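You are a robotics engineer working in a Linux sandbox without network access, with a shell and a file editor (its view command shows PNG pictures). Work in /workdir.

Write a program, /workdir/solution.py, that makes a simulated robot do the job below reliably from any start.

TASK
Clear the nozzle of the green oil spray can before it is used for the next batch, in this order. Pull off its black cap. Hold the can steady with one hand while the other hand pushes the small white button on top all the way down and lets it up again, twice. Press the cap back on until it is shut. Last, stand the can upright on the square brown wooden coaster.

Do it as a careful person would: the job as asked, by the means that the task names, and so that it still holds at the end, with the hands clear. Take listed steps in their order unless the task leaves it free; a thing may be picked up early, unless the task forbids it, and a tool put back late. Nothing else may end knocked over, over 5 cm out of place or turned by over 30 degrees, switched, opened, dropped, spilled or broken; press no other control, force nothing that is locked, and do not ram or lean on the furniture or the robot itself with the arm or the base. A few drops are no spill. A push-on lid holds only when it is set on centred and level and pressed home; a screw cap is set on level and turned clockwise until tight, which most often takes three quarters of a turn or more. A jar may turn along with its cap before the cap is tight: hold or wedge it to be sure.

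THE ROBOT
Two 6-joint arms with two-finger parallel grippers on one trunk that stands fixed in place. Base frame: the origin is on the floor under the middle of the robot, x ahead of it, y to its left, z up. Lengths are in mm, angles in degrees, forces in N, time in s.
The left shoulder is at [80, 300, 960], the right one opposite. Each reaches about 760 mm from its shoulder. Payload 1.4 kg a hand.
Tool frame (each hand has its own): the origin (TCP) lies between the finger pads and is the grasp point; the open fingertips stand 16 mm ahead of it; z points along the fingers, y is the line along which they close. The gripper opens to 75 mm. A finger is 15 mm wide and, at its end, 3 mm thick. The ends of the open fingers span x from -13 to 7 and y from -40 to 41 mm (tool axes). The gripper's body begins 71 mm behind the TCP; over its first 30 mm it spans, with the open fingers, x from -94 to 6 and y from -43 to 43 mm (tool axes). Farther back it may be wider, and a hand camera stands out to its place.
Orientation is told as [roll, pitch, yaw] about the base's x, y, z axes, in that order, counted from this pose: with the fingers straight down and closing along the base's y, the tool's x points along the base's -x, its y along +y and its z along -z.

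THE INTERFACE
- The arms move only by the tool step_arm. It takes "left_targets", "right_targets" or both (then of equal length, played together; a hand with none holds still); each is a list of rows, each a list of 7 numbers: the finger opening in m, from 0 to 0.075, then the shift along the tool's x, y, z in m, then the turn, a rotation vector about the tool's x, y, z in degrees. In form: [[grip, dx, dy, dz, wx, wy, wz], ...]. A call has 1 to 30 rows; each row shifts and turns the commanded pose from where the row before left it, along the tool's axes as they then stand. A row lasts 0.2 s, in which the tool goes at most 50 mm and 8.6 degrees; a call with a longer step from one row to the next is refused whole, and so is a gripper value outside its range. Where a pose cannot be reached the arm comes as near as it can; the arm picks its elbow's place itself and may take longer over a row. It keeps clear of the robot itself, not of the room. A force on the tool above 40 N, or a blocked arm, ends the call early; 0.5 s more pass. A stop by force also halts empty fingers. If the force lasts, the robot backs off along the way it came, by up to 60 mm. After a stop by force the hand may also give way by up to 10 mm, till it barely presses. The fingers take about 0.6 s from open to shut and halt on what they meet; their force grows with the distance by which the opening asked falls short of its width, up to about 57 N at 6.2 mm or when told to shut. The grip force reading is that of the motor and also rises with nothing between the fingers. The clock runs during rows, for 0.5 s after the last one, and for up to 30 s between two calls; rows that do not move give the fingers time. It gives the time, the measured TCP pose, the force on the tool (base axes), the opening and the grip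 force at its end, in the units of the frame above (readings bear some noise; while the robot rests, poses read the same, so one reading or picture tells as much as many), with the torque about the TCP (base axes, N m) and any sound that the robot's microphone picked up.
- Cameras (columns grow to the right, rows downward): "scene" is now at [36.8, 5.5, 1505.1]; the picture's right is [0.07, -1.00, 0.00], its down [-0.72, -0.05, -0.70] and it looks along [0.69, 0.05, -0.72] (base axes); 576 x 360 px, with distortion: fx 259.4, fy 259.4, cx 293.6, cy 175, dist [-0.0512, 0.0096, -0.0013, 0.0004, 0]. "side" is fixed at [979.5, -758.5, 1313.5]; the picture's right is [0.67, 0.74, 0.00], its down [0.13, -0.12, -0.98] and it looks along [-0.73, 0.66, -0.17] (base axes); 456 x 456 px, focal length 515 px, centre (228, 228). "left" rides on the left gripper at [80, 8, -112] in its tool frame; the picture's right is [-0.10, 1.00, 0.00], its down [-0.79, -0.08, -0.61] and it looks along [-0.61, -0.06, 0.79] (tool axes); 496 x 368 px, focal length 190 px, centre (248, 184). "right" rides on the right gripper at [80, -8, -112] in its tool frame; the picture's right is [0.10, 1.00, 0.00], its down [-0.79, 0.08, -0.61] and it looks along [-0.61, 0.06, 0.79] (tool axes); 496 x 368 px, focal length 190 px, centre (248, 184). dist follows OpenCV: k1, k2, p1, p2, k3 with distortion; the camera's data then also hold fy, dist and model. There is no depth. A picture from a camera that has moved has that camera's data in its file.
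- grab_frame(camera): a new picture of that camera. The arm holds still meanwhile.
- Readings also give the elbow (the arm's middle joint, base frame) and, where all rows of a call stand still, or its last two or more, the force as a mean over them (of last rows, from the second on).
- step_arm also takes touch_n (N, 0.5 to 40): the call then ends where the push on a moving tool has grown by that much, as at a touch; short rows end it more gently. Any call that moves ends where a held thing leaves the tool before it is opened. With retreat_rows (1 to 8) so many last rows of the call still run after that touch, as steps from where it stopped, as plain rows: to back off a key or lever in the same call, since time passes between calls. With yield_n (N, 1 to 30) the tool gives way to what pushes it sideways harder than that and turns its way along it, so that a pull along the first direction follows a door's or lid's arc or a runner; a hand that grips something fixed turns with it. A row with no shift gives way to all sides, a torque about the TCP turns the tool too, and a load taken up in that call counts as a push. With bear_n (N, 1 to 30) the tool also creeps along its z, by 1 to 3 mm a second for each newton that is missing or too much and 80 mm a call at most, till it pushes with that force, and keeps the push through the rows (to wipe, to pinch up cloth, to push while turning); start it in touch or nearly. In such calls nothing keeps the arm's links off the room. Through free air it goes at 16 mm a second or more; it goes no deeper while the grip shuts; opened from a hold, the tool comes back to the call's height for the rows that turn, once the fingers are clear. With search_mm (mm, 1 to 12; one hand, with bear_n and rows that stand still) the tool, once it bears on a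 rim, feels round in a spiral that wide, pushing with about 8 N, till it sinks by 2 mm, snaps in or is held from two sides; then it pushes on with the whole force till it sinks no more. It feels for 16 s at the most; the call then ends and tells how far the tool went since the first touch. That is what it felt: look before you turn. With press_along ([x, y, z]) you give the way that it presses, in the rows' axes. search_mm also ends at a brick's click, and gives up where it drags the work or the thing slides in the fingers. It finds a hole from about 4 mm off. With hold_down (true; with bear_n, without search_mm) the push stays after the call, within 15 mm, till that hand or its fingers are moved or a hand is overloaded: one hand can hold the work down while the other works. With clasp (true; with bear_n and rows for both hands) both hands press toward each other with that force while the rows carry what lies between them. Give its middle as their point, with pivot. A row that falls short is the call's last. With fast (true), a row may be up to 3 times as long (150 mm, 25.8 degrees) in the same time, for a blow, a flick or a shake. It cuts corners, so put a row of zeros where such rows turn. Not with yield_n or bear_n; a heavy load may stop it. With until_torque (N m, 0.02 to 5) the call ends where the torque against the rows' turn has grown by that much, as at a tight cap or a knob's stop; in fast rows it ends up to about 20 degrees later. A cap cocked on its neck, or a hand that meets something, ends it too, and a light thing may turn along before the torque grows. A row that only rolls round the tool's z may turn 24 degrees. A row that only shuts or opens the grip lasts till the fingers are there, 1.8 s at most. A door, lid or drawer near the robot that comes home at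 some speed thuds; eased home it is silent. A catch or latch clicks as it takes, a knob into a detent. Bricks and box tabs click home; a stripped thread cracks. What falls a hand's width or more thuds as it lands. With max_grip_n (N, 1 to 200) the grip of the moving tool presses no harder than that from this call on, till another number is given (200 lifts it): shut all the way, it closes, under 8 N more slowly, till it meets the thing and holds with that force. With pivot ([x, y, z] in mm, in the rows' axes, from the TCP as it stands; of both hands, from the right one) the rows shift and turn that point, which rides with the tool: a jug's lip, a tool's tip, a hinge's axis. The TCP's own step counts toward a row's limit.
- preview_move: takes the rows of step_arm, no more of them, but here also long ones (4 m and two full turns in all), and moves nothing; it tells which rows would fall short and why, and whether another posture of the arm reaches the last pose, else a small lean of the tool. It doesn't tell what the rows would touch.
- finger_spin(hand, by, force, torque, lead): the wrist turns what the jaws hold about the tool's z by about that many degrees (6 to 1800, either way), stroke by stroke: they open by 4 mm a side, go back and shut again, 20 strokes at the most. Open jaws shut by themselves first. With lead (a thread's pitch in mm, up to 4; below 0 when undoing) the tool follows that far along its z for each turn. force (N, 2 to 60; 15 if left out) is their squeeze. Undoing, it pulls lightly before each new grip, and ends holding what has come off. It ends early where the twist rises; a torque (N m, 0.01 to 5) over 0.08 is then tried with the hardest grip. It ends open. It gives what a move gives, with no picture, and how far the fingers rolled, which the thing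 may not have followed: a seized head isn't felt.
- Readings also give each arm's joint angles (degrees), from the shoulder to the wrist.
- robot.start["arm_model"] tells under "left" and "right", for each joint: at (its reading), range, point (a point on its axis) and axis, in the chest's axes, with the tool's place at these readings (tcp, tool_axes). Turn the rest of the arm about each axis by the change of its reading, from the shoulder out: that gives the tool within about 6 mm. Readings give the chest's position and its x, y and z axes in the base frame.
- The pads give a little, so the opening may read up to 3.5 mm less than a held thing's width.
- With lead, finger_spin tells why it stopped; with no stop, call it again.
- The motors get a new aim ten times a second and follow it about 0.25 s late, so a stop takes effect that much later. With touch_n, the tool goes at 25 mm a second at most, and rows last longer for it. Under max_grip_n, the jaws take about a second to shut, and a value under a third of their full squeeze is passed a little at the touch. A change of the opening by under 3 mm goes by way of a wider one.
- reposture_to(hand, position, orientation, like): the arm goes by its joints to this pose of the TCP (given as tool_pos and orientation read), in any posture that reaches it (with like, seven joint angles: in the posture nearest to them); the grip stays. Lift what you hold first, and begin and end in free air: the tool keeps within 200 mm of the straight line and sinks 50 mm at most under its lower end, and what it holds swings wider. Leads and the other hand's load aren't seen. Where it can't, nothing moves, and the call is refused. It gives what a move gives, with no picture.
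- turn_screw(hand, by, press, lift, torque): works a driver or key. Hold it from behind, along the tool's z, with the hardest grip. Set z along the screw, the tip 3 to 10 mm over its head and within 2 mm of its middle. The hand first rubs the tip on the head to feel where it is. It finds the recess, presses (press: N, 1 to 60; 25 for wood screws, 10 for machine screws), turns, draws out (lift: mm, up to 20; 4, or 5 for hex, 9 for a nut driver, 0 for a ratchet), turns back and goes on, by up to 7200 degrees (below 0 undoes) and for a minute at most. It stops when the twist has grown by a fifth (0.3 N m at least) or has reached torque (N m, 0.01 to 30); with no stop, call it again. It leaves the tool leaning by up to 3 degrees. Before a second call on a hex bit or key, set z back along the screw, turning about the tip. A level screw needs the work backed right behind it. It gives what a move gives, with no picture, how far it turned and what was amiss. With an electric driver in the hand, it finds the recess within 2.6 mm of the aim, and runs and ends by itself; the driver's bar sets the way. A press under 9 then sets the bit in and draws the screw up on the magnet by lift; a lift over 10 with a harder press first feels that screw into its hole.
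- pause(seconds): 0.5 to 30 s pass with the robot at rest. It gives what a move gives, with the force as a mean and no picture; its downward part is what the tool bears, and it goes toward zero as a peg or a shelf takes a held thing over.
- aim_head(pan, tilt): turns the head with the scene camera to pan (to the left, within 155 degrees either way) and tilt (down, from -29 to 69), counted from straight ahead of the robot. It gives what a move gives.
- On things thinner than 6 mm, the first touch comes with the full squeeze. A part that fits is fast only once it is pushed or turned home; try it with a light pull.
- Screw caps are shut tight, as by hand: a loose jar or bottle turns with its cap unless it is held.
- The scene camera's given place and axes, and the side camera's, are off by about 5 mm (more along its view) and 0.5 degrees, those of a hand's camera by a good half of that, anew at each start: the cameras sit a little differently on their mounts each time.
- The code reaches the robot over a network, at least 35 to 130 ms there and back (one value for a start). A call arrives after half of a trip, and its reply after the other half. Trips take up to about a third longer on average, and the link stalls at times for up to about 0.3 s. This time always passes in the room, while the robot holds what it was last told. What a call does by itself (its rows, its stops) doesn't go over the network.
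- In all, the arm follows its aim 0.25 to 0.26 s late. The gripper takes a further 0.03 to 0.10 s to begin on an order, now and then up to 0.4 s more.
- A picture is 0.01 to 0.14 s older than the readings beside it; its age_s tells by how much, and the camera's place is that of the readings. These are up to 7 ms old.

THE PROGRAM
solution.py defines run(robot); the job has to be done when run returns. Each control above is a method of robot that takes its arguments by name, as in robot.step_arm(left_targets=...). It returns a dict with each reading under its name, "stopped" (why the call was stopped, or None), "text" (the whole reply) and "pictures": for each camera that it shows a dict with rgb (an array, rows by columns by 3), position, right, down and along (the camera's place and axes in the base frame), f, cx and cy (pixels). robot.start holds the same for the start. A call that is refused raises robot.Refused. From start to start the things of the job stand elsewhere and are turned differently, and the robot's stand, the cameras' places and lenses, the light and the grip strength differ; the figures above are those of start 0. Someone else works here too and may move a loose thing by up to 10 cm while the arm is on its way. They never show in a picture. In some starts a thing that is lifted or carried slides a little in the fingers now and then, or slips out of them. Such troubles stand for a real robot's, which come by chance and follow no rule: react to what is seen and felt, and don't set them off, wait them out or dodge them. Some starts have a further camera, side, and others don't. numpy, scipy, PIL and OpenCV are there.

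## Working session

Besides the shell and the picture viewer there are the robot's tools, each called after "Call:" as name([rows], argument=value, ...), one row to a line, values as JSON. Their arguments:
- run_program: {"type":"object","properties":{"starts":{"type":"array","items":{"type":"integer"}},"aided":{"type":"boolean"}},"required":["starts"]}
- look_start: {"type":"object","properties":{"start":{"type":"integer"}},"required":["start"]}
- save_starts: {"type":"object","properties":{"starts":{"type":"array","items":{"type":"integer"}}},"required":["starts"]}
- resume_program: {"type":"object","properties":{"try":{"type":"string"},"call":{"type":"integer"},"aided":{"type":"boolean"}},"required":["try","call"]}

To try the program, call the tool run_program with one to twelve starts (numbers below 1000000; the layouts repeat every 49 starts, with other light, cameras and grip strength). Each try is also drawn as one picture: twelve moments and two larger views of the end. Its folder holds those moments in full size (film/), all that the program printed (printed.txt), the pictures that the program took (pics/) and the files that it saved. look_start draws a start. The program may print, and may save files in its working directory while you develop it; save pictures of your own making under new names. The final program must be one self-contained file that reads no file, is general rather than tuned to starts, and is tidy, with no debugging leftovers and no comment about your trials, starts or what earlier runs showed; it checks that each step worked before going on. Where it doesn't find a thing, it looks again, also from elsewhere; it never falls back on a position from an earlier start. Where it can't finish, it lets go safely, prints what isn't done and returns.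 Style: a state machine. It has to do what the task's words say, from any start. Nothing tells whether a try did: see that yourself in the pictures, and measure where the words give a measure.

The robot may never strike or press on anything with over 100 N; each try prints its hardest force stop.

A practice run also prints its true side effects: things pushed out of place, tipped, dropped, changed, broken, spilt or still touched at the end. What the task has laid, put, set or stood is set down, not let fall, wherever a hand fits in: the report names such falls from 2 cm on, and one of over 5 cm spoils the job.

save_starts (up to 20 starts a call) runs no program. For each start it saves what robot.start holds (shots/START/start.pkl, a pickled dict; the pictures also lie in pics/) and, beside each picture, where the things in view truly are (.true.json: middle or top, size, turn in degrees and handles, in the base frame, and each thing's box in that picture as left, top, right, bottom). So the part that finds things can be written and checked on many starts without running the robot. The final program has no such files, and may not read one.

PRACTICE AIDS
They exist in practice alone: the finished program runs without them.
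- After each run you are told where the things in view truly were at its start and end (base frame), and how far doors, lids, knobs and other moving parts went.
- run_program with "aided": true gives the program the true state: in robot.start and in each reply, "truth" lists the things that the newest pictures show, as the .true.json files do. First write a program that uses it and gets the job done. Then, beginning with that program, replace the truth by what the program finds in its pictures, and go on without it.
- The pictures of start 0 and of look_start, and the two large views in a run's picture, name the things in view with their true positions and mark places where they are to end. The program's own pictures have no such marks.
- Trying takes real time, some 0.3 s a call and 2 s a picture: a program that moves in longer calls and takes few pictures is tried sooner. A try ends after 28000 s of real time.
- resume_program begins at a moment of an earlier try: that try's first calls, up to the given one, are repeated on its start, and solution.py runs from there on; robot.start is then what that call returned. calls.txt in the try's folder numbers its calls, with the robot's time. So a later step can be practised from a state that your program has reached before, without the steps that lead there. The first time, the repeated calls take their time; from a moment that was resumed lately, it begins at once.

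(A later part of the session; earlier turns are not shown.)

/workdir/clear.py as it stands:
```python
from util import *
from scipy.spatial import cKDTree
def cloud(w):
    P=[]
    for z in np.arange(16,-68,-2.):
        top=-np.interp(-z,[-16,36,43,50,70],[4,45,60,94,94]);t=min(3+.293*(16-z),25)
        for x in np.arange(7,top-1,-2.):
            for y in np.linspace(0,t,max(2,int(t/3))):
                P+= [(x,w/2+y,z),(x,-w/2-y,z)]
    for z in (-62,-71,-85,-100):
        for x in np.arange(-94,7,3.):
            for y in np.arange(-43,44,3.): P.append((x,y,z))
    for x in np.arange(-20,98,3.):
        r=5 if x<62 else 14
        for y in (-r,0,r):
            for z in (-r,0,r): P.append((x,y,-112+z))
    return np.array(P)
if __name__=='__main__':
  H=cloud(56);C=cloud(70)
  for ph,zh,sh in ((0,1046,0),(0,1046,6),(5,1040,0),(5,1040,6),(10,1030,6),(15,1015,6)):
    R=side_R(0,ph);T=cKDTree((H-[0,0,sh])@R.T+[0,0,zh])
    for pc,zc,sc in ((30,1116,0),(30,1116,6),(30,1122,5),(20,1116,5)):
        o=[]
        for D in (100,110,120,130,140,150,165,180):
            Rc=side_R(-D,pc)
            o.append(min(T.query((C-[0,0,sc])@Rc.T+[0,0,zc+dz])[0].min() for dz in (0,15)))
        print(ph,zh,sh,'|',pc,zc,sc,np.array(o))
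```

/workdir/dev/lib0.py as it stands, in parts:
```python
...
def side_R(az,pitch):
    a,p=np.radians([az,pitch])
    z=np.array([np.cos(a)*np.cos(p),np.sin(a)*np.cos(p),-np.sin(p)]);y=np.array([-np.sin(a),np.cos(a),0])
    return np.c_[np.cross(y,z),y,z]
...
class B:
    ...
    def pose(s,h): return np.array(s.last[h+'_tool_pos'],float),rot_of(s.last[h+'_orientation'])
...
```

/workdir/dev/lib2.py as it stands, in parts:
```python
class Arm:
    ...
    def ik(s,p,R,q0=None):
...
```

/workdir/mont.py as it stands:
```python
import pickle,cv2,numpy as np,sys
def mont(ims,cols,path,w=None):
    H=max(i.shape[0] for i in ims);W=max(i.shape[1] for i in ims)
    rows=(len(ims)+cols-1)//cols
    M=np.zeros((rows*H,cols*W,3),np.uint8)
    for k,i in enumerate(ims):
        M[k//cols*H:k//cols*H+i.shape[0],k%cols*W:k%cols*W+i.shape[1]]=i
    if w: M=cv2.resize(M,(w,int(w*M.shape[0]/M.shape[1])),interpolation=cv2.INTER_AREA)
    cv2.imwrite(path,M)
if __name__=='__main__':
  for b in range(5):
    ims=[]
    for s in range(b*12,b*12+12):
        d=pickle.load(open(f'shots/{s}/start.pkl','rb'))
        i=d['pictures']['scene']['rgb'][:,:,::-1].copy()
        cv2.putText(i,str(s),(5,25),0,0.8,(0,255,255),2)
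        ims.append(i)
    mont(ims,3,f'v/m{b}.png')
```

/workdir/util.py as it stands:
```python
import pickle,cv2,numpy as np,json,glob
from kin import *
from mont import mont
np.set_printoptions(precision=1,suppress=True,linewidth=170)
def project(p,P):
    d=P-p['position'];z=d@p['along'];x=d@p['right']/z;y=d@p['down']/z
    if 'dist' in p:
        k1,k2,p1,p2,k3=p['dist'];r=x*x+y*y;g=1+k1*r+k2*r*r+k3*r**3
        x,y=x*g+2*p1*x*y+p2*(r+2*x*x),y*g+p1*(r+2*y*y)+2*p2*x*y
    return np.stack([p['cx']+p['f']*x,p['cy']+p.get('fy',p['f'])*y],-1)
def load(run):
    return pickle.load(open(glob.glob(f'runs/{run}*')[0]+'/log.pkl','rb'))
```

View /workdir/v/a.png

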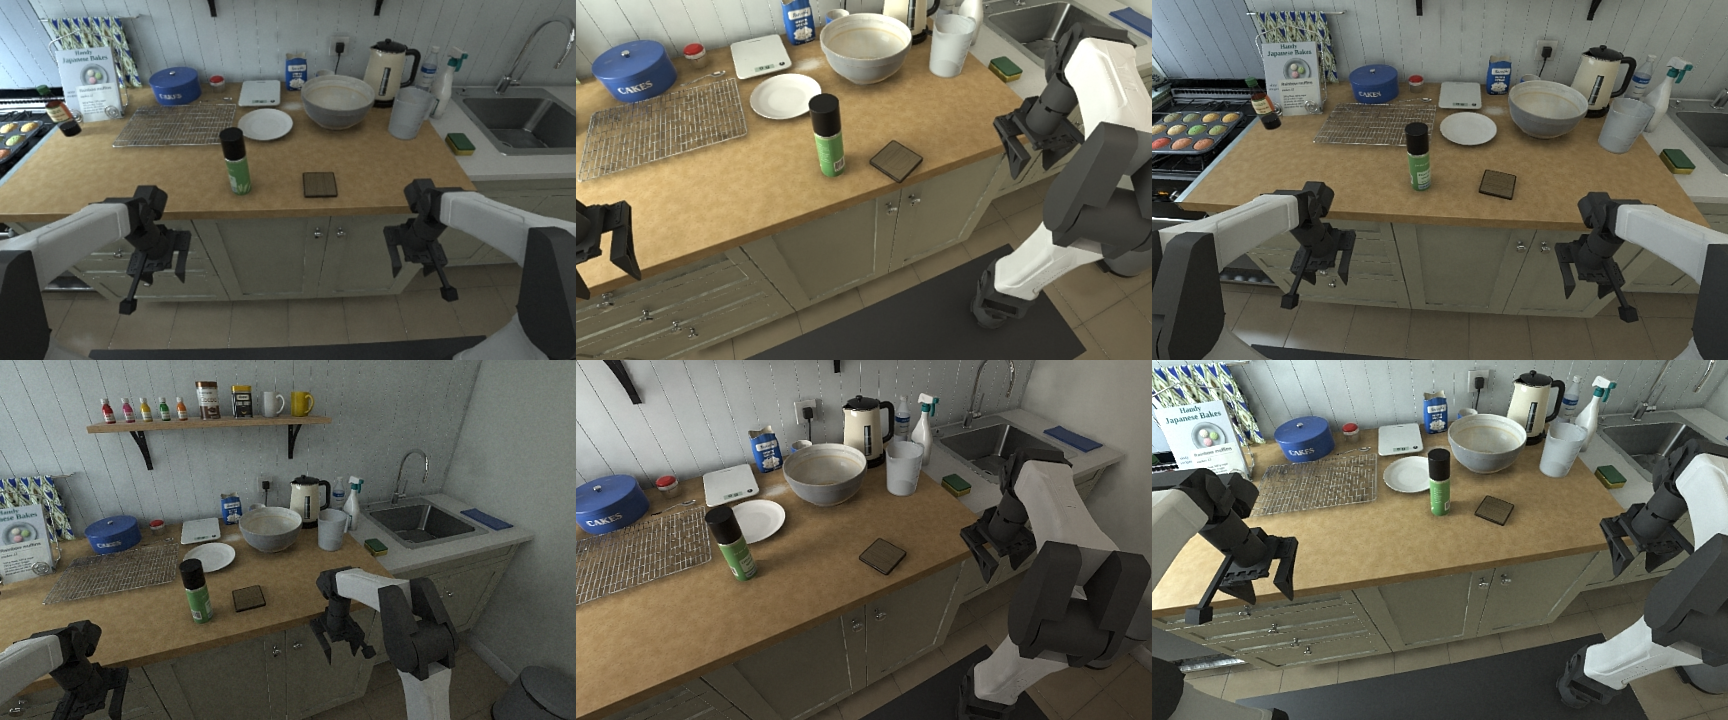

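View /workdir/v/b.png

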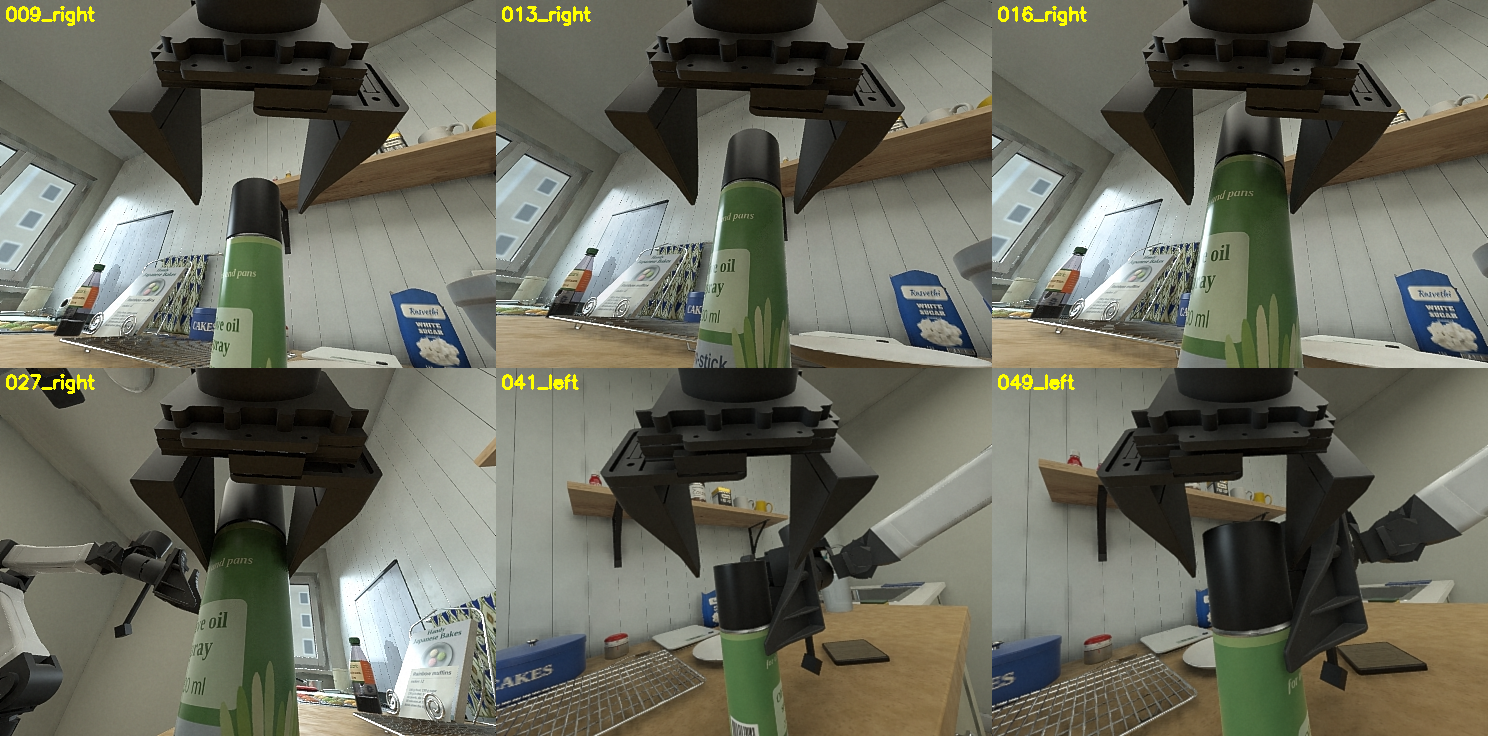

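```bash
mkdir -p /workdir/src; cd /workdir; cat > src/a_head.py <<'E'
"""Clear the nozzle of the oil spray can: cap off, two presses, cap on, can onto the coaster.

The right hand holds the can, the left hand works the cap and the button.
Lengths are in mm, angles in degrees, forces in N.
"""
from collections import namedtuple

import cv2
import numpy as np
from scipy.optimize import least_squares
from scipy.spatial.transform import Rotation

UP = np.array([0.0, 0.0, 1.0])
COUNTER_Z = 940.0

# The things. Heights on the can count from its foot.
CAN_RADIUS = 28.0
LABEL_TOP = 130.0
CAP_RADIUS = 28.8
CAP_SEAT = 133.0
CAP_HEIGHT = 62.0
BUTTON_TOP = 167.0
COASTER_SIDE = 94.0
COASTER_HEIGHT = 9.0


# ---------------------------------------------------------------- geometry

def unit(v):
    return v / np.linalg.norm(v, axis=-1, keepdims=True)


def dot(a, b):
    return np.sum(a * b, axis=-1, keepdims=True)


def heading(azimuth):
    return np.array([np.cos(np.radians(azimuth)), np.sin(np.radians(azimuth)), 0.0])


def azimuth_of(v):
    return float(np.degrees(np.arctan2(v[1], v[0])))


def angle_between(a, b):
    return float(np.degrees(np.arccos(np.clip(unit(a) @ unit(b), -1, 1))))


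def turn(rotation_vector):
    return Rotation.from_rotvec(rotation_vector).as_matrix()


def turn_vector(matrix):
    return Rotation.from_matrix(matrix).as_rotvec()


def turn_onto(a, b):
    """The shortest turn that takes the unit vector a to b."""
    axis = np.cross(a, b)
    return turn(axis / max(np.linalg.norm(axis), 1e-12) * np.radians(angle_between(a, b)))


def side_axes(azimuth, pitch):
    """Tool axes with the fingers along the azimuth, pitched down, closing on the level."""
    z = heading(azimuth) * np.cos(np.radians(pitch)) - UP * np.sin(np.radians(pitch))
    y = heading(azimuth + 90)
    return np.column_stack([np.cross(y, z), y, z])


class Pose(namedtuple("Pose", "p R")):
    """Place and axes of a tool."""

    def shifted(self, shift):
        return Pose(self.p + shift, self.R)


class Axis(namedtuple("Axis", "foot up")):
    """A round thing: the middle of its foot and the way it points."""

    def at(self, height):
        return self.foot + height * self.up

    def seen_from(self, pose):
        return Axis(pose.R.T @ (self.foot - pose.p), pose.R.T @ self.up)

    def carried_by(self, pose):
        return Axis(pose.p + pose.R @ self.foot, pose.R @ self.up)

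E
cat > src/b_vision.py <<'E'

# ---------------------------------------------------------------- vision

GREEN, DARK = 0, 1
Outline = namedtuple("Outline", "points normals kinds parts")


class View:
    """A picture, its camera, and maps of what is green and how dark it is."""

    def __init__(self, picture):
        self.origin = np.array(picture["position"], float)
        self.axes = np.array([picture["right"], picture["down"], picture["along"]], float)
        self.focal = np.array([picture["f"], picture.get("fy", picture["f"])])
        self.centre = np.array([picture["cx"], picture["cy"]]) - 0.5
        self.dist = picture.get("dist", (0.0,) * 5)
        self.rgb = cv2.GaussianBlur(picture["rgb"].astype(np.float32), (0, 0), 0.6)
        self.rgb *= 120.0 / np.percentile(self.rgb.mean(2), 70)
        log = np.log(self.rgb + 8.0)
        self.greenness = np.minimum(log[..., 1] - log[..., 0], log[..., 1] - log[..., 2])
        self.green = np.clip((self.greenness - 0.06) / 0.14, 0, 1)
        self.light = log.mean(2)
        self.maps = np.dstack([self.green, self.light])

    def project(self, points):
        local = (points - self.origin) @ self.axes.T
        depth = np.maximum(local[..., 2], 1.0)
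        x, y = local[..., 0] / depth, local[..., 1] / depth
        k1, k2, p1, p2, k3 = self.dist
        r = np.minimum(x * x + y * y, 4.0)
        gain = 1 + r * (k1 + r * (k2 + r * k3))
        bent = (x * gain + 2 * p1 * x * y + p2 * (r + 2 * x * x),
                y * gain + 2 * p2 * x * y + p1 * (r + 2 * y * y))
        return np.stack(bent, -1) * self.focal + self.centre

    def sample(self, image, points):
        """The image's values where these points lie; NaN outside the picture."""
        pixels = self.project(points).astype(np.float32)
        flat = pixels.reshape(-1, pixels.shape[-2], 2)
        values = cv2.remap(image, flat, None, cv2.INTER_LINEAR,
                           borderMode=cv2.BORDER_CONSTANT, borderValue=(np.nan,) * 4)
        return values.reshape(pixels.shape[:-1] + image.shape[2:])


def outline(view, foot, up, pieces):
    """Points on the outline of round things (N feet and axes), with normals one pixel long.

    A piece is (shape, kind, radius, low, high). The shape "sides" gives both edges from low to high;
    "top" and "bottom" give the outermost arc of an end, "band" the near arc of a ring.
    """
    foot, up = foot[:, None], up[:, None]
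    to_camera = view.origin - foot
    camera_height = dot(to_camera, up)
    across = to_camera - camera_height * up
    distance = np.linalg.norm(across, axis=-1, keepdims=True)
    near = across / distance
    side = np.cross(up, near)
    points, normals, kinds, parts = [], [], [], []
    for shape, kind, radius, low, high in pieces:
        grazing = np.arccos(np.minimum(radius / distance, 1.0))
        if shape == "sides":
            heights = np.linspace(low, high, max(4, int((high - low) / 4)))[None, :, None]
            edges = [(sign * grazing, heights) for sign in (-1, 1)]
        else:
            spread = np.linspace(-0.85, 0.85, 14)[None, :, None]
            far = {"top": camera_height > high, "bottom": camera_height < high, "band": False}[shape]
            edges = [(np.where(far, np.pi + spread * (np.pi - grazing), spread * grazing), high)]
        for angle, height in edges:
            radial = np.cos(angle) * near + np.sin(angle) * side
            point = foot + height * up + radius * radial
            ray = point - view.origin
            if shape == "sides":
                normal = np.broadcast_to(radial, point.shape)
            else:
                normal = unit(np.cross(np.cross(up, radial), ray))
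                normal = normal * np.sign(dot(normal, up)) * (-1 if shape == "bottom" else 1)
            points.append(point)
            normals.append(normal * (ray @ view.axes[2])[..., None] / view.focal[0])
            kinds += [kind] * point.shape[1]
            parts += [len(points) - 1] * point.shape[1]
    return Outline(np.concatenate(points, 1), np.concatenate(normals, 1), np.array(kinds), np.array(parts))


def contrast(view, line, reach):
    """For each outline point, how much greener or darker it is inside than outside (-1 to 1)."""
    inside = view.sample(view.maps, line.points - reach * line.normals)
    outside = view.sample(view.maps, line.points + reach * line.normals)
    greener = inside[..., GREEN] - outside[..., GREEN]
    darker = np.tanh((outside[..., DARK] - inside[..., DARK]) / 0.6) * np.clip((4.6 - inside[..., DARK]) / 0.7, 0, 1)
    return np.nan_to_num(np.where(line.kinds == GREEN, greener, darker))


CAN_BODY = [("sides", GREEN, CAN_RADIUS, 20, LABEL_TOP - 3), ("band", GREEN, CAN_RADIUS, 0, LABEL_TOP)]
CAPPED_CAN = CAN_BODY + [("sides", DARK, CAP_RADIUS, CAP_SEAT + 4, CAP_SEAT + CAP_HEIGHT - 6),
                         ("top", DARK, CAP_RADIUS - 1, 0, CAP_SEAT + CAP_HEIGHT)]
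LOOSE_CAP = [("sides", DARK, CAP_RADIUS, 3, CAP_HEIGHT - 6), ("top", DARK, CAP_RADIUS - 1, 0, CAP_HEIGHT),
             ("bottom", DARK, CAP_RADIUS, 0, 0)]


class RoundFit:
    """Fits a round thing's outline in one view, about a guess.

    The five unknowns are the shift of its axis point at the given height, and its lean.
    """

    def __init__(self, view, pieces, guess, height, spread):
        self.view, self.pieces, self.height = view, pieces, height
        self.spread = np.array([spread[0], spread[0], spread[1]] + [np.radians(spread[2])] * 2)
        self.guess, self.frame = guess, turn_onto(UP, guess.up)

    def axes(self, values):
        real = np.atleast_2d(values) * self.spread
        up = unit(np.column_stack([real[:, 3:], np.ones(len(real))])) @ self.frame.T
        return self.guess.at(self.height) + real[:, :3] @ self.frame.T - self.height * up, up

    def line(self, values):
        return outline(self.view, *self.axes(values), self.pieces)

    def search(self):
        """A shrinking random search for the outline with the most contrast."""
        random = np.random.default_rng(0)
        cloud = random.normal(size=(2500, 5))
        for reach in (6, 5, 4, 3, 3, 2.5, 2, 2, 1.5, 1.5):
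            score = contrast(self.view, self.line(cloud), reach).mean(1) - 0.004 * np.sum(cloud ** 2, 1)
            best = cloud[np.argsort(-score)[:30]]
            steps = random.multivariate_normal(np.zeros(5), np.cov(best.T) + 1e-4 * np.eye(5), 600)
            cloud = np.vstack([best, best[random.integers(0, 30, 600)] + steps * random.uniform(0.2, 1.0, (600, 1))])
        return cloud[0]

    def refine(self, values):
        """Pulls the outline onto the steepest edge next to each of its points."""
        offsets = np.arange(-3.0, 3.01, 0.25)
        for _ in range(3):
            line = self.line(values)
            points, normals = line.points[0], line.normals[0]
            profile = self.view.sample(self.view.rgb, points[:, None] + offsets[:, None] * normals[:, None])
            slope = np.nan_to_num(profile[:, 4:] - profile[:, :-4])
            greenness = np.minimum(slope[..., 1] - slope[..., 0], 1e9)
            strength = np.where(line.kinds[:, None] == GREEN, np.maximum(-greenness, 0), np.maximum(slope.mean(2), 0))
            peak = strength.argmax(1)
            weight = np.sqrt(np.clip(contrast(self.view, line, 2.0)[0], 0, 1))
            weight *= (peak > 0) & (peak < strength.shape[1] - 1)
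            edge = points + offsets[peak + 2, None] * normals

            def misses(trial):
                off = dot(self.line(trial).points[0] - edge, normals)[:, 0] / dot(normals, normals)[:, 0]
                soft = np.sign(off) * np.sqrt(np.log1p((off / 0.5) ** 2))
                return np.concatenate([0.7 * weight * soft, trial])

            values = least_squares(misses, values, max_nfev=12).x
        return values

    def solve(self):
        """The axis found, and the contrast along each part of its outline."""
        values = self.refine(self.search())
        line = self.line(values)
        each = contrast(self.view, line, 2.0)[0]
        foot, up = self.axes(values)
        return Axis(foot[0], up[0]), np.array([each[line.parts == k].mean() for k in range(line.parts.max() + 1)])

E
cat > vt.py <<'E'
import pickle,glob,time,sys
exec(open('src/a_head.py').read()+open('src/b_vision.py').read())
from mont import mont
from kin import rot_of
np.set_printoptions(precision=2,suppress=True,linewidth=170)
def frames(run):
    L=pickle.load(open(glob.glob(f'runs/{run}*')[0]+'/log.pkl','rb'));last=None;truth={}
    for k,e in enumerate(L):
        tag,r=e[:2]
        if 'left_tool_pos' in r: last=r
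        for t in r.get('truth') or []: truth[t['name']]=t
        for c,p in (r.get('pictures') or {}).items():
            yield k,tag,c,p,last,dict(truth)
def draw(p,view,ax,pieces,sc=2,flip=True,im=None,col=(0,0,255)):
    if im is None: im=cv2.resize(p['rgb'][:,:,::-1],None,fx=sc,fy=sc,interpolation=cv2.INTER_CUBIC)
    l=outline(view,ax.foot[None],ax.up[None],pieces)
    for q in view.project(l.points[0]):
        if np.abs(q).max()<2000: cv2.circle(im,tuple(np.round(((q+.5)*sc-.5)*8).astype(int)),8,col,-1,cv2.LINE_AA,3)
    return im
E
python - <<'E'
exec(open('vt.py').read())
for run in ('004','005','006','007','008','012'):
    print(run,[(k,tag) for k,tag,c,p,last,tr in frames(run) if c in('left','right')])
E
```

```text
004 [(0, 'start'), (0, 'start'), (6, 'pre2:right'), (12, 'in:right'), (16, 'grip:right'), (23, 'pre:left'), (27, 'in:left'), (31, 'grip:left'), (41, 'pulled:left'), (42, 'pulled:right'), (46, 'away:left'), (47, 'away:right')]
005 [(0, 'start'), (0, 'start'), (4, 'ready:right'), (5, 'ready:left'), (8, 'pre:right'), (12, 'pre2:right'), (15, 'in:right'), (17, 'grip:right'), (21, 'lift:right'), (24, 'carry:right'), (33, 'down:right'), (37, 'pre:left'), (42, 'pre2:left'), (45, 'in:left'), (48, 'in:right')]
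006 [(2, 'grip:left'), (6, 'pull:left'), (10, 'pull:left'), (14, 'pull:left'), (17, 'popped:left')]
007 [(7, 'popped:left'), (9, 'above:left'), (13, 'on15:left'), (17, 'on0:left'), (25, 'shut:left')]
008 [(4, 'low:left'), (10, 'open:left'), (12, 'back:left'), (17, 'pre:left'), (20, 'over:left'), (21, 'over:right'), (24, 'touch:left'), (29, 'press8:left'), (33, 'press14:left'), (38, 'press22:left'), (42, 'over:left')]
012 [(5, 'over:left'), (16, 'pressed:left'), (21, 'over:left'), (32, 'pressed:left')]
```

```bash
cd /workdir; cat > t1.py <<'E'
exec(open('vt.py').read())
ims=[];rng=np.random.default_rng(1)
for run,ks in (('005',(8,12,15,17,21,24,33,37,42,45)),('008',(17,20))):
  for k,tag,c,p,last,tr in frames(run):
    if k not in ks: continue
    t=tr['oil spray can'];foot=np.array(t['centre'])-76*UP
    pieces=CAPPED_CAN if run=='005' else CAN_BODY
    v=View(p);res=[]
    for j in range(3):
        t0=time.time()
        g=Axis(foot+rng.normal(size=3)*[8,8,4],UP)
        ax,q=RoundFit(v,pieces,g,110,(15,10,4)).solve();res.append(np.r_[ax.at(110)-foot-110*UP,np.degrees(ax.up[:2])])
    print(run,k,tag,res[0],'sd',np.std(res,0),q,t['tilt'],round(time.time()-t0,1))
    ims.append(cv2.rotate(draw(p,v,ax,pieces)[:560,280:720],cv2.ROTATE_180))
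mont(ims,4,'v/a.png')
E
python t1.py
```

```text
005 8 pre:right [  2.68  -8.11 -13.23  -2.82  -2.85] sd [0.64 0.53 0.33 0.28 0.06] [0.08 0.18 0.53 0.45 0.66 0.41] 0 0.3
005 12 pre2:right [11.69 -1.56 -6.85 -5.1   0.62] sd [0.18 0.08 0.14 0.08 0.03] [0.02 0.72 0.73 0.5  0.76 0.51] 0 0.3
005 15 in:right [  6.62  -3.81 -11.14   0.99   2.97] sd [0.07 0.01 0.05 0.03 0.01] [0.2  0.54 0.78 0.68 0.79 0.1 ] 0 0.3
005 17 grip:right [10.49 -1.46 -6.   -4.18  1.63] sd [0.47 0.19 0.5  0.43 0.14] [0.08 0.54 0.81 0.56 0.8  0.2 ] 0 0.3
005 21 lift:right [11.04 -1.34 -5.3  -0.48  3.22] sd [0.16 0.08 0.19 0.26 0.12] [0.05 0.56 0.77 0.63 0.8  0.23] 3 0.3
005 24 carry:right [ 4.53 -5.11 -6.67 -2.7   2.8 ] sd [0.03 0.08 0.09 0.03 0.04] [0.19 0.53 0.86 0.01 0.7  0.17] 2 0.2
005 33 down:right [ 4.29 -4.45 -6.58 -4.24  1.58] sd [0.02 0.05 0.02 0.02 0.02] [0.11 0.52 0.81 0.08 0.71 0.18] 3 0.3
005 37 pre:left [-1.71 -2.6   2.03 -2.11  3.22] sd [1.74 0.89 0.68 1.75 0.87] [0.73 0.1  0.18 0.79 0.39 0.78] 3 0.2
005 42 pre2:left [-2.23 -3.33  1.31 -1.26  2.87] sd [0.05 0.04 0.03 0.09 0.06] [ 0.68  0.12  0.43  0.9  -0.2   0.93] 3 0.3
005 45 in:left [ 0.63 -7.56  3.5  -1.85  3.1 ] sd [1.79 0.85 0.52 1.01 0.45] [ 0.54  0.24  0.    0.82 -0.01  0.75] 3 0.3
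008 17 pre:left [ 36.76 -26.2   -2.26   0.08   1.87] sd [0.22 0.14 0.02 0.12 0.07] [0.41 0.17 0.53] 2 0.2
008 20 over:left [ 17.92 -17.35   0.92   1.31   2.11] sd [0.06 0.03 0.03 0.05 0.01] [0.33 0.16 0.54] 2 0.1
```

View /workdir/v/a.png

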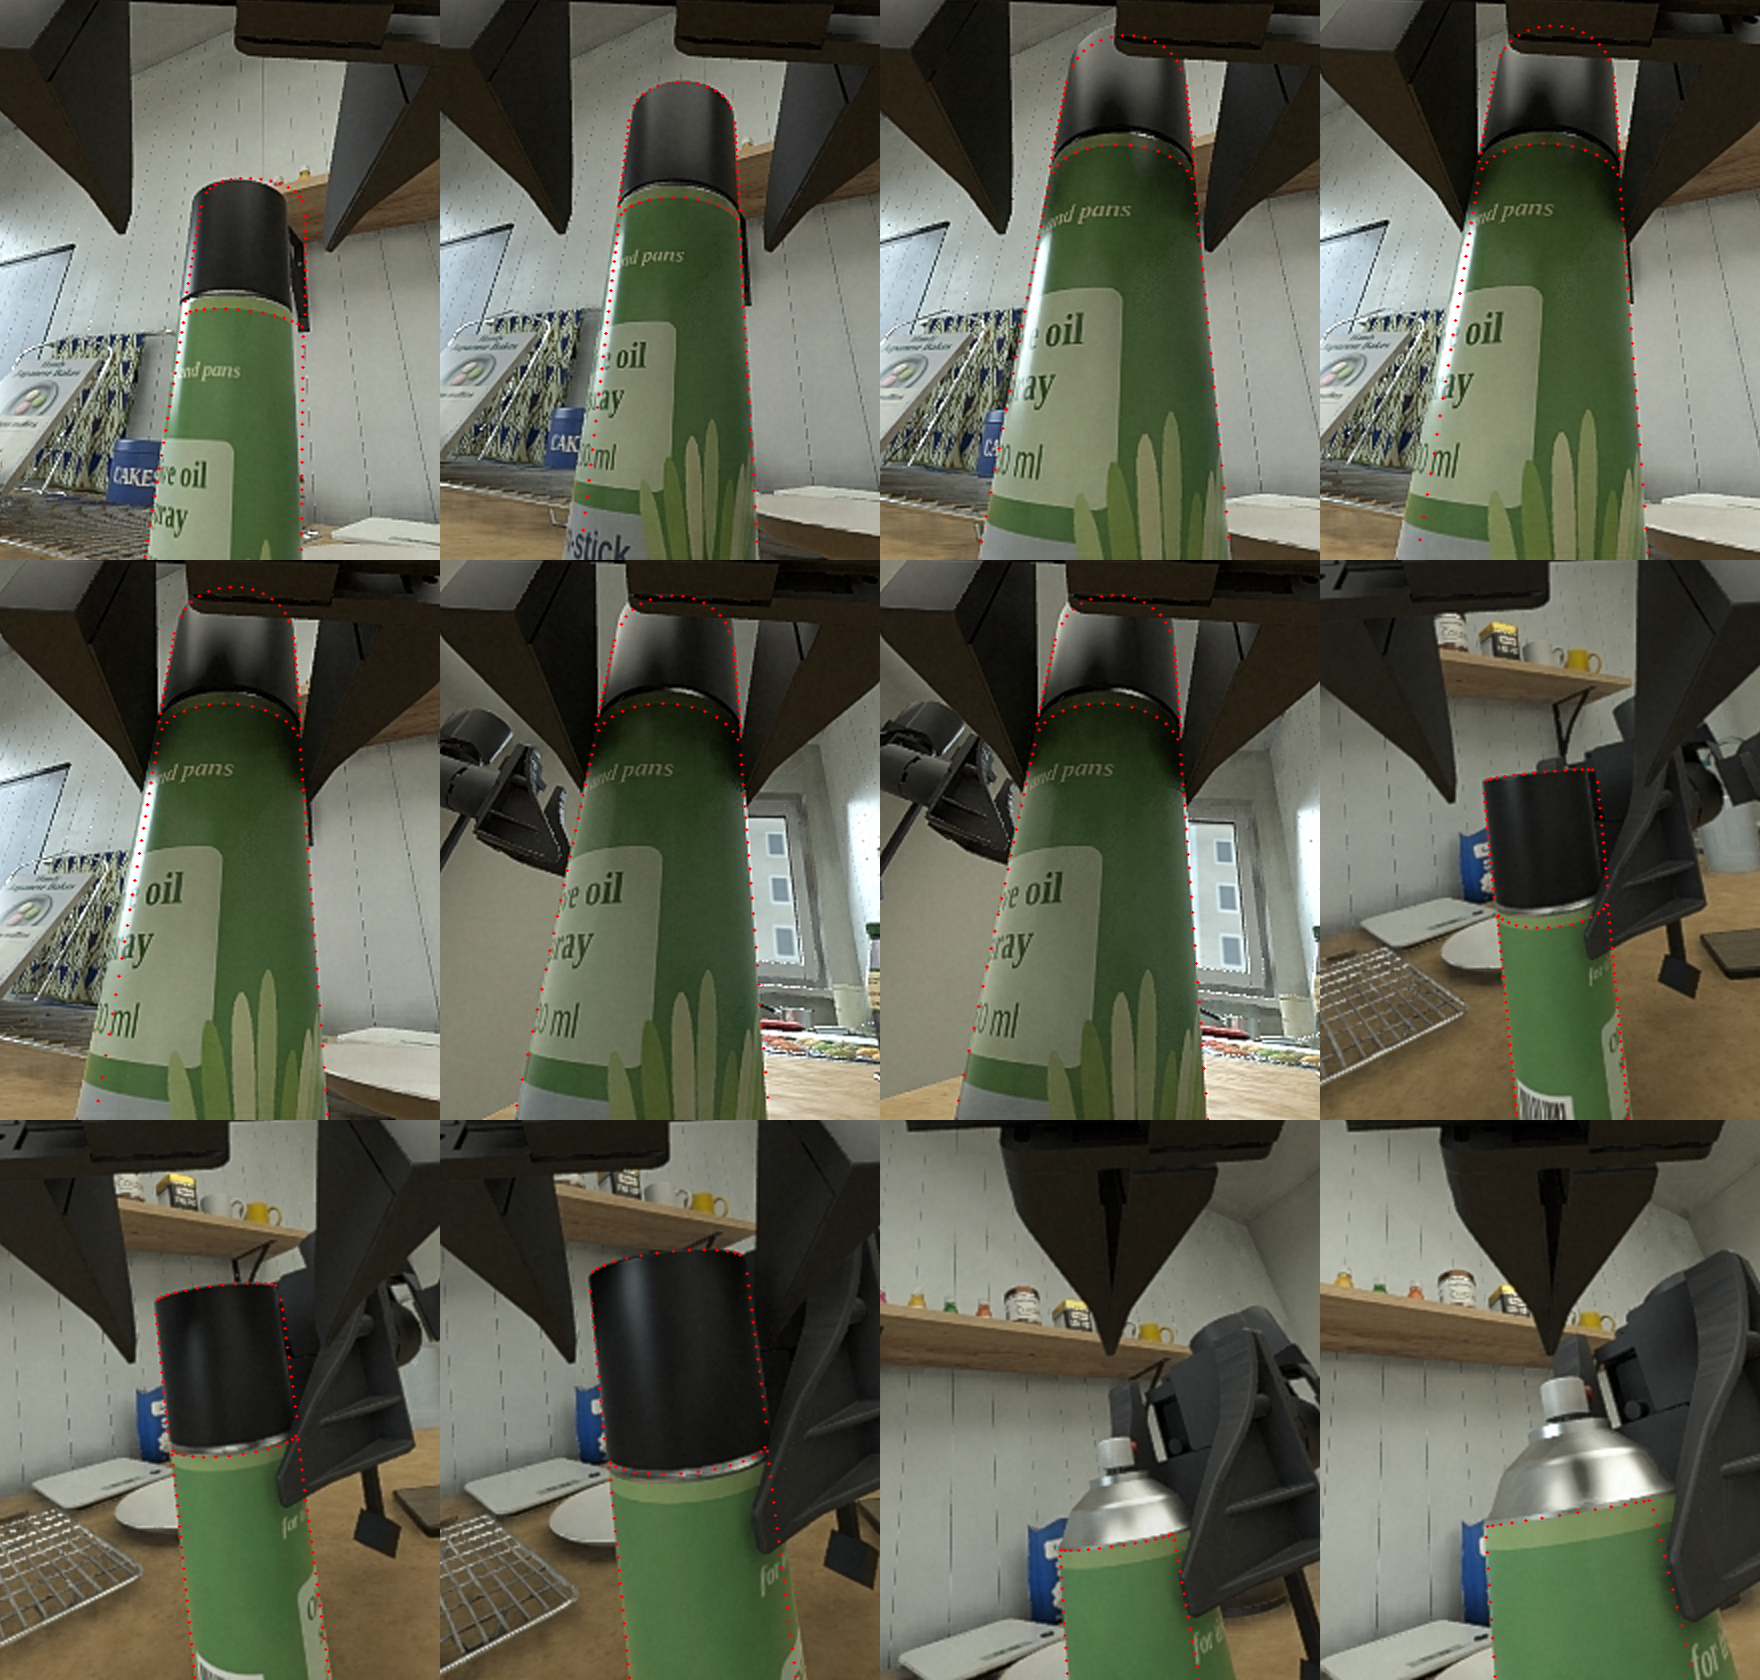

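```bash
cd /workdir; cat > t2.py <<'E'
exec(open('vt.py').read())
for run,k0,col,r0,r1 in (('005',12,234,150,200),('005',45,258,85,125),('008',20,232,50,100),('005',8,240,112,142)):
  for k,tag,c,p,last,tr in frames(run):
    if k!=k0: continue
    a=p['rgb'][r0:r1,col-1:col+2].mean(1);l=np.log(a+8)
    print(run,k,' '.join(f'{int(x[1])}/{int(100*(y[1]-y[0]))}/{int(100*(y[1]-y[2]))}' for x,y in zip(a[::2],l[::2])))
E
python t2.py; cat > t3.py <<'E'
from clear import *
H=cloud(56);C=cloud(72)
for ph,zh,sh in ((6,1051,5),(10,1048,5),(12,1044,4),(15,1040,4)):
    R=side_R(0,ph);Hh=(H-[0,0,sh])@R.T+[0,0,zh];T=cKDTree(Hh)
    for pc,zc,sc in ((30,1112,3),(20,1112,3),(12,1112,0)):
        o=[min(T.query((C-[0,0,sc])@side_R(-D,pc).T+[0,0,zc+dz])[0].min() for dz in (0,15)) for D in (130,140,150,160,170,180)]
        print(ph,zh,sh,'low',Hh[:,2].min().round(),'|',pc,zc,sc,np.array(o))
d=pickle.load(open('shots/0/start.pkl','rb'))
A={h:Arm(d['arm_model'][h],np.array(d['chest position'])) for h in('left','right')}
for x,y in((430,30),(480,30),(540,30),(590,30),(590,80),(480,80)):
    out=[]
    for az,pitch,z in((-75,30,1112),(-75,30,1175),(-75,20,1175),(-75,12,1114)):
        q,e=A['left'].ik(np.array([x,y,z]),side_R(az,pitch));out.append((round(e),q[[3,4,5,6]].round().astype(int).tolist()))
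    q,e=A['right'].ik(np.array([x,y,1048]),side_R(88,10));out.append((round(e),q[[3,4,5,6]].round().astype(int).tolist()))
    print(x,y,out)
E
python t3.py
```

```text
005 12 66/29/53 65/29/55 66/29/53 68/29/53 67/28/51 67/29/51 68/27/50 67/27/50 67/29/50 68/25/47 68/28/50 69/26/47 68/28/48 70/25/47 72/26/46 77/17/45 89/9/42 89/8/39 113/2/11 22/-1/10 34/-1/5 43/0/7 43/0/6 47/-4/4 53/-2/9
005 45 112/32/46 111/32/47 135/17/38 133/14/41 135/14/40 134/15/42 132/10/38 109/-3/28 55/-3/15 65/4/4 30/2/8 26/-2/13 27/0/12 26/-1/8 27/-2/7 26/0/8 26/0/7 27/0/10 27/1/10 29/0/7
008 20 122/34/44 120/33/44 121/33/44 121/33/45 121/33/44 121/32/44 122/34/44 122/34/45 121/32/43 119/29/47 144/16/40 143/14/41 140/15/42 142/15/40 142/14/41 142/15/41 139/11/31 103/3/15 167/0/7 172/0/6 157/0/6 149/0/6 136/0/7 128/0/8 117/0/8
005 8 99/28/52 100/28/50 100/30/51 100/31/51 101/29/50 102/29/49 99/27/54 128/12/43 123/10/47 127/9/38 51/6/27 137/0/4 24/-3/6 27/-6/4 30/0/7
6 1051 5 low 965.0 | 30 1112 3 [ 5.5  4.8  6.2 10.4 14.8 18.9]
6 1051 5 low 965.0 | 20 1112 3 [ 5.4  5.5  6.1  9.8 14.5 18.6]
6 1051 5 low 965.0 | 12 1112 0 [ 4.3  5.1  4.8  7.5 11.7 16.7]
10 1048 5 low 970.0 | 30 1112 3 [ 1.6  3.1  4.6  8.6 13.5 18.4]
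10 1048 5 low 970.0 | 20 1112 3 [ 2.1  3.3  4.8  8.2 12.7 18.1]
10 1048 5 low 970.0 | 12 1112 0 [ 1.3  2.4  2.3  6.4  9.9 15.1]
12 1044 4 low 970.0 | 30 1112 3 [ 0.3  0.3  2.7  7.4 13.1 18.7]
12 1044 4 low 970.0 | 20 1112 3 [ 0.5  1.6  2.6  7.4 12.8 17.8]
12 1044 4 low 970.0 | 12 1112 0 [ 0.4  0.9  1.5  4.4 10.2 15. ]
15 1040 4 low 973.0 | 30 1112 3 [ 0.3  0.4  0.3  4.2  9.9 16.3]
15 1040 4 low 973.0 | 20 1112 3 [ 0.2  0.3  0.2  3.2  9.1 15.6]
15 1040 4 low 973.0 | 12 1112 0 [ 0.1  0.1  0.5  1.   6.2 12.7]
430 30 [(0, [77, 43, 48, -32]), (0, [53, 61, 48, -32]), (0, [74, 39, 41, -25]), (0, [103, 5, 37, -16]), (0, [103, -8, 29, -18])]
480 30 [(0, [61, 50, 46, -34]), (1, [14, 78, 46, -34]), (0, [57, 44, 39, -27]), (0, [91, 8, 35, -18]), (0, [89, -2, 27, -21])]
540 30 [(1, [14, 71, 44, -37]), (26, [14, 68, 44, -31]), (3, [14, 63, 37, -28]), (0, [72, 14, 33, -19]), (0, [68, 8, 24, -23])]
590 30 [(24, [14, 61, 43, -33]), (47, [14, 59, 43, -28]), (25, [14, 52, 37, -23]), (0, [49, 24, 31, -21]), (0, [37, 24, 23, -25])]
590 80 [(22, [14, 67, 40, -39]), (45, [14, 64, 40, -34]), (23, [14, 57, 32, -29]), (0, [51, 28, 26, -26]), (1, [14, 30, 27, -20])]
480 80 [(0, [63, 55, 41, -41]), (0, [22, 81, 41, -41]), (0, [58, 51, 33, -34]), (0, [92, 13, 28, -23]), (0, [83, -4, 32, -16])]
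```

```bash
cd /workdir; python - <<'E'
s=open('src/b_vision.py').read()
s=s.replace('''GREEN, DARK = 0, 1
Outline = namedtuple("Outline", "points normals kinds parts")
''','''# Kinds of edge: the label's side, its top, the foot of its pale top band, the cap's outline.
LABEL, RIM, BAND, DARK = range(4)
Outline = namedtuple("Outline", "points normals kinds parts")
''')
a=s.index('        self.rgb = cv2');b=s.index('    def project')
s=s[:a]+'''        rgb = cv2.GaussianBlur(picture["rgb"].astype(np.float32), (0, 0), 0.6)
        bright = np.percentile(rgb.mean(2), 70)
        red, green, blue = np.moveaxis(np.log(rgb * (120 / bright) + 10), 2, 0)
        light, over_red, over_blue = (red + green + blue) / 3, green - red, green - blue
        grey = (light > np.median(light)) & (np.abs(over_red) < 0.15) & (np.abs(over_blue) < 0.25)
        if grey.mean() > 0.03:
            over_red, over_blue = over_red - np.median(over_red[grey]), over_blue - np.median(over_blue[grey])
        greenness = np.clip((over_red - 0.03) / 0.08, 0, 1) * np.clip((over_blue - 0.1) / 0.12, 0, 1)
        self.maps = np.dstack([light, over_red, over_blue, greenness]).astype(np.float32)

'''+s[b:]
s=s.replace('''    def sample(self, image, points):
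        """The image's values where these points lie; NaN outside the picture."""''','''    def sample(self, points):
        """Light, green over red, green over blue and greenness at these points; NaN outside the picture."""''')
s=s.replace('cv2.remap(image,','cv2.remap(self.maps,').replace('return values.reshape(pixels.shape[:-1] + image.shape[2:])','return np.moveaxis(values.reshape(pixels.shape[:-1] + (4,)), -1, 0)')
s=s.replace('"""A picture, its camera, and maps of what is green and how dark it is."""','"""A picture with its camera, evened out for brightness and colour cast."""')
a=s.index('def contrast');b=s.index('class RoundFit')
s=s[:a]+'''def edge_step(view, points, normals, kinds, reach):
    """How strongly the colour changes across outline points, in the way their kind calls for."""
    light, over_red, over_blue, _ = view.sample(points - reach * normals) - view.sample(points + reach * normals)
    any_step = np.sqrt((light / 0.45) ** 2 + (over_red / 0.2) ** 2 + (over_blue / 0.3) ** 2)
    choices = [any_step, over_blue / 0.25, over_red / 0.15, np.maximum(-light / 0.5, 0.4 * any_step)]
    return np.nan_to_num(np.choose(kinds, choices))


def edge_score(view, line, reach):
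    """For each outline point, how well the picture bears it out (about 1 at best)."""
    points, normals, kinds = line.points, line.normals, line.kinds
    ray = unit(points - view.origin)
    across = np.tanh(edge_step(view, points, normals, kinds, reach))
    along = np.tanh(np.abs(edge_step(view, points, np.cross(ray, normals), kinds, reach)))
    outside = np.nan_to_num(view.sample(points + (reach + 1.5) * normals))
    inside = np.nan_to_num(view.sample(points - (reach + 1.5) * normals))
    black = np.clip((4.7 - inside[0]) / 0.7, 0, 1) * (1 - inside[3]) * (inside[0] > 0)
    fitting = np.choose(kinds, [0.6 + 0.4 * inside[3], inside[3] * 0.5 + 0.5, inside[3], 0.4 + 0.6 * black])
    return (across - 0.6 * along) * fitting - 0.8 * outside[3] * (kinds != BAND)


CAN_BODY = [("sides", LABEL, CAN_RADIUS, 12, LABEL_TOP - 2), ("ring", RIM, CAN_RADIUS, 0, LABEL_TOP),
            ("ring", BAND, CAN_RADIUS, 0, LABEL_TOP - BAND_WIDTH)]
CAPPED_CAN = CAN_BODY + [("sides", DARK, CAP_RADIUS, CAP_SEAT + 4, CAP_SEAT + CAP_HEIGHT - 4),
                         ("top", DARK, CAP_RADIUS - 1, 0, CAP_SEAT + CAP_HEIGHT)]
LOOSE_CAP = [("sides", DARK, CAP_RADIUS, 3, CAP_HEIGHT - 4), ("top", DARK, CAP_RADIUS - 1, 0, CAP_HEIGHT),
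             ("bottom", DARK, CAP_RADIUS, 0, 0)]


'''+s[b:]
s=s.replace('"band": False','"ring": False').replace('"band" the near arc of a ring','"ring" the near arc')
s=s.replace('score = contrast(self.view, self.line(cloud), reach).mean(1)','score = edge_score(self.view, self.line(cloud), reach).mean(1)')
s=s.replace('(6, 5, 4, 3, 3, 2.5, 2, 2, 1.5, 1.5)','(5, 4, 3, 2.5, 2, 2, 1.5, 1.5, 1.2, 1.2)')
a=s.index('        offsets = np.arange(-3.0');b=s.index('            def misses')
s=s[:a]+'''        offsets = np.arange(-2.0, 2.01, 0.2)
        for _ in range(2):
            line = self.line(values)
            points, normals = line.points[0], line.normals[0]
            beside = points + offsets[:, None, None] * normals
            peak = edge_step(self.view, beside, normals, line.kinds, 0.8).argmax(0)
            edge = points + offsets[peak, None] * normals
            weight = np.sqrt(np.clip(edge_score(self.view, line._replace(points=edge[None]), 1.2)[0], 0, 1))
            weight *= (peak > 0) & (peak < len(offsets) - 1)

'''+s[b:]
s=s.replace('each = contrast(self.view, line, 2.0)[0]','each = edge_score(self.view, line, 1.5)[0]')
open('src/b_vision.py','w').write(s)
s=open('src/a_head.py').read()
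s=s.replace('LABEL_TOP = 130.0\n','LABEL_TOP = 130.0\nBAND_WIDTH = 6.0\n')
open('src/a_head.py','w').write(s)
E
python t1.py; python -c "
import cv2;i=cv2.imread('v/a.png');cv2.imwrite('v/a.png',cv2.resize(i,None,fx=.75,fy=.75,interpolation=cv2.INTER_AREA))"
```

```text
005 8 pre:right [23.29  3.5   1.03 -4.91 -0.16] sd [0.12 0.32 0.61 1.19 0.11] [0.37 0.69 0.47 0.56 0.44 0.29 0.85] 0 0.7
005 12 pre2:right [16.13  0.52  1.68 -4.21  1.48] sd [0.77 0.3  0.65 0.28 0.1 ] [0.31 0.76 0.47 0.58 0.77 0.84 0.59] 0 0.6
005 15 in:right [ 6.72 -3.45 -5.66  1.38  3.08] sd [0.05 0.02 0.05 0.02 0.02] [0.42 0.68 0.39 0.63 0.79 0.87 0.1 ] 0 0.6
005 17 grip:right [ 6.28 -2.63 -5.09  1.13  3.37] sd [0.03 0.02 0.06 0.03 0.03] [0.25 0.59 0.42 0.64 0.7  0.9  0.17] 0 0.7
005 21 lift:right [ 7.78 -2.17 -3.1   3.74  4.62] sd [0.03 0.01 0.03 0.04 0.02] [0.31 0.58 0.45 0.59 0.73 0.84 0.16] 3 0.6
005 24 carry:right [ 3.93 -5.21 -1.01 -2.64  1.76] sd [0.   0.05 0.06 0.   0.03] [0.32 0.47 0.43 0.59 0.19 0.82 0.13] 2 0.6
005 33 down:right [ 3.68 -4.36 -1.12 -4.22  1.63] sd [0.03 0.3  0.27 0.01 0.3 ] [0.32 0.51 0.46 0.49 0.22 0.84 0.11] 3 0.6
005 37 pre:left [ 0.2  -3.82  0.69 -0.54  2.36] sd [0.17 0.05 0.09 0.25 0.13] [0.63 0.37 0.55 0.44 0.82 0.37 0.68] 3 0.6
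005 42 pre2:left [-1.23 -3.96  1.15 -0.26  2.25] sd [0.08 0.05 0.03 0.07 0.06] [0.59 0.35 0.52 0.45 0.87 0.23 0.86] 3 0.7
005 45 in:left [-3.77 -5.54  1.89  0.45  1.8 ] sd [0.33 0.15 0.07 0.31 0.15] [0.44 0.21 0.55 0.51 0.81 0.32 0.62] 3 0.6
008 17 pre:left [-2.52 -6.09  1.47  0.48  3.46] sd [3.2  1.61 0.26 0.25 0.16] [0.27 0.07 0.6  0.53] 2 0.4
008 20 over:left [ 15.89 -15.51   0.81   0.15   2.35] sd [4.68 2.2  0.36 0.2  0.53] [0.23 0.01 0.62 0.57] 2 0.5
```

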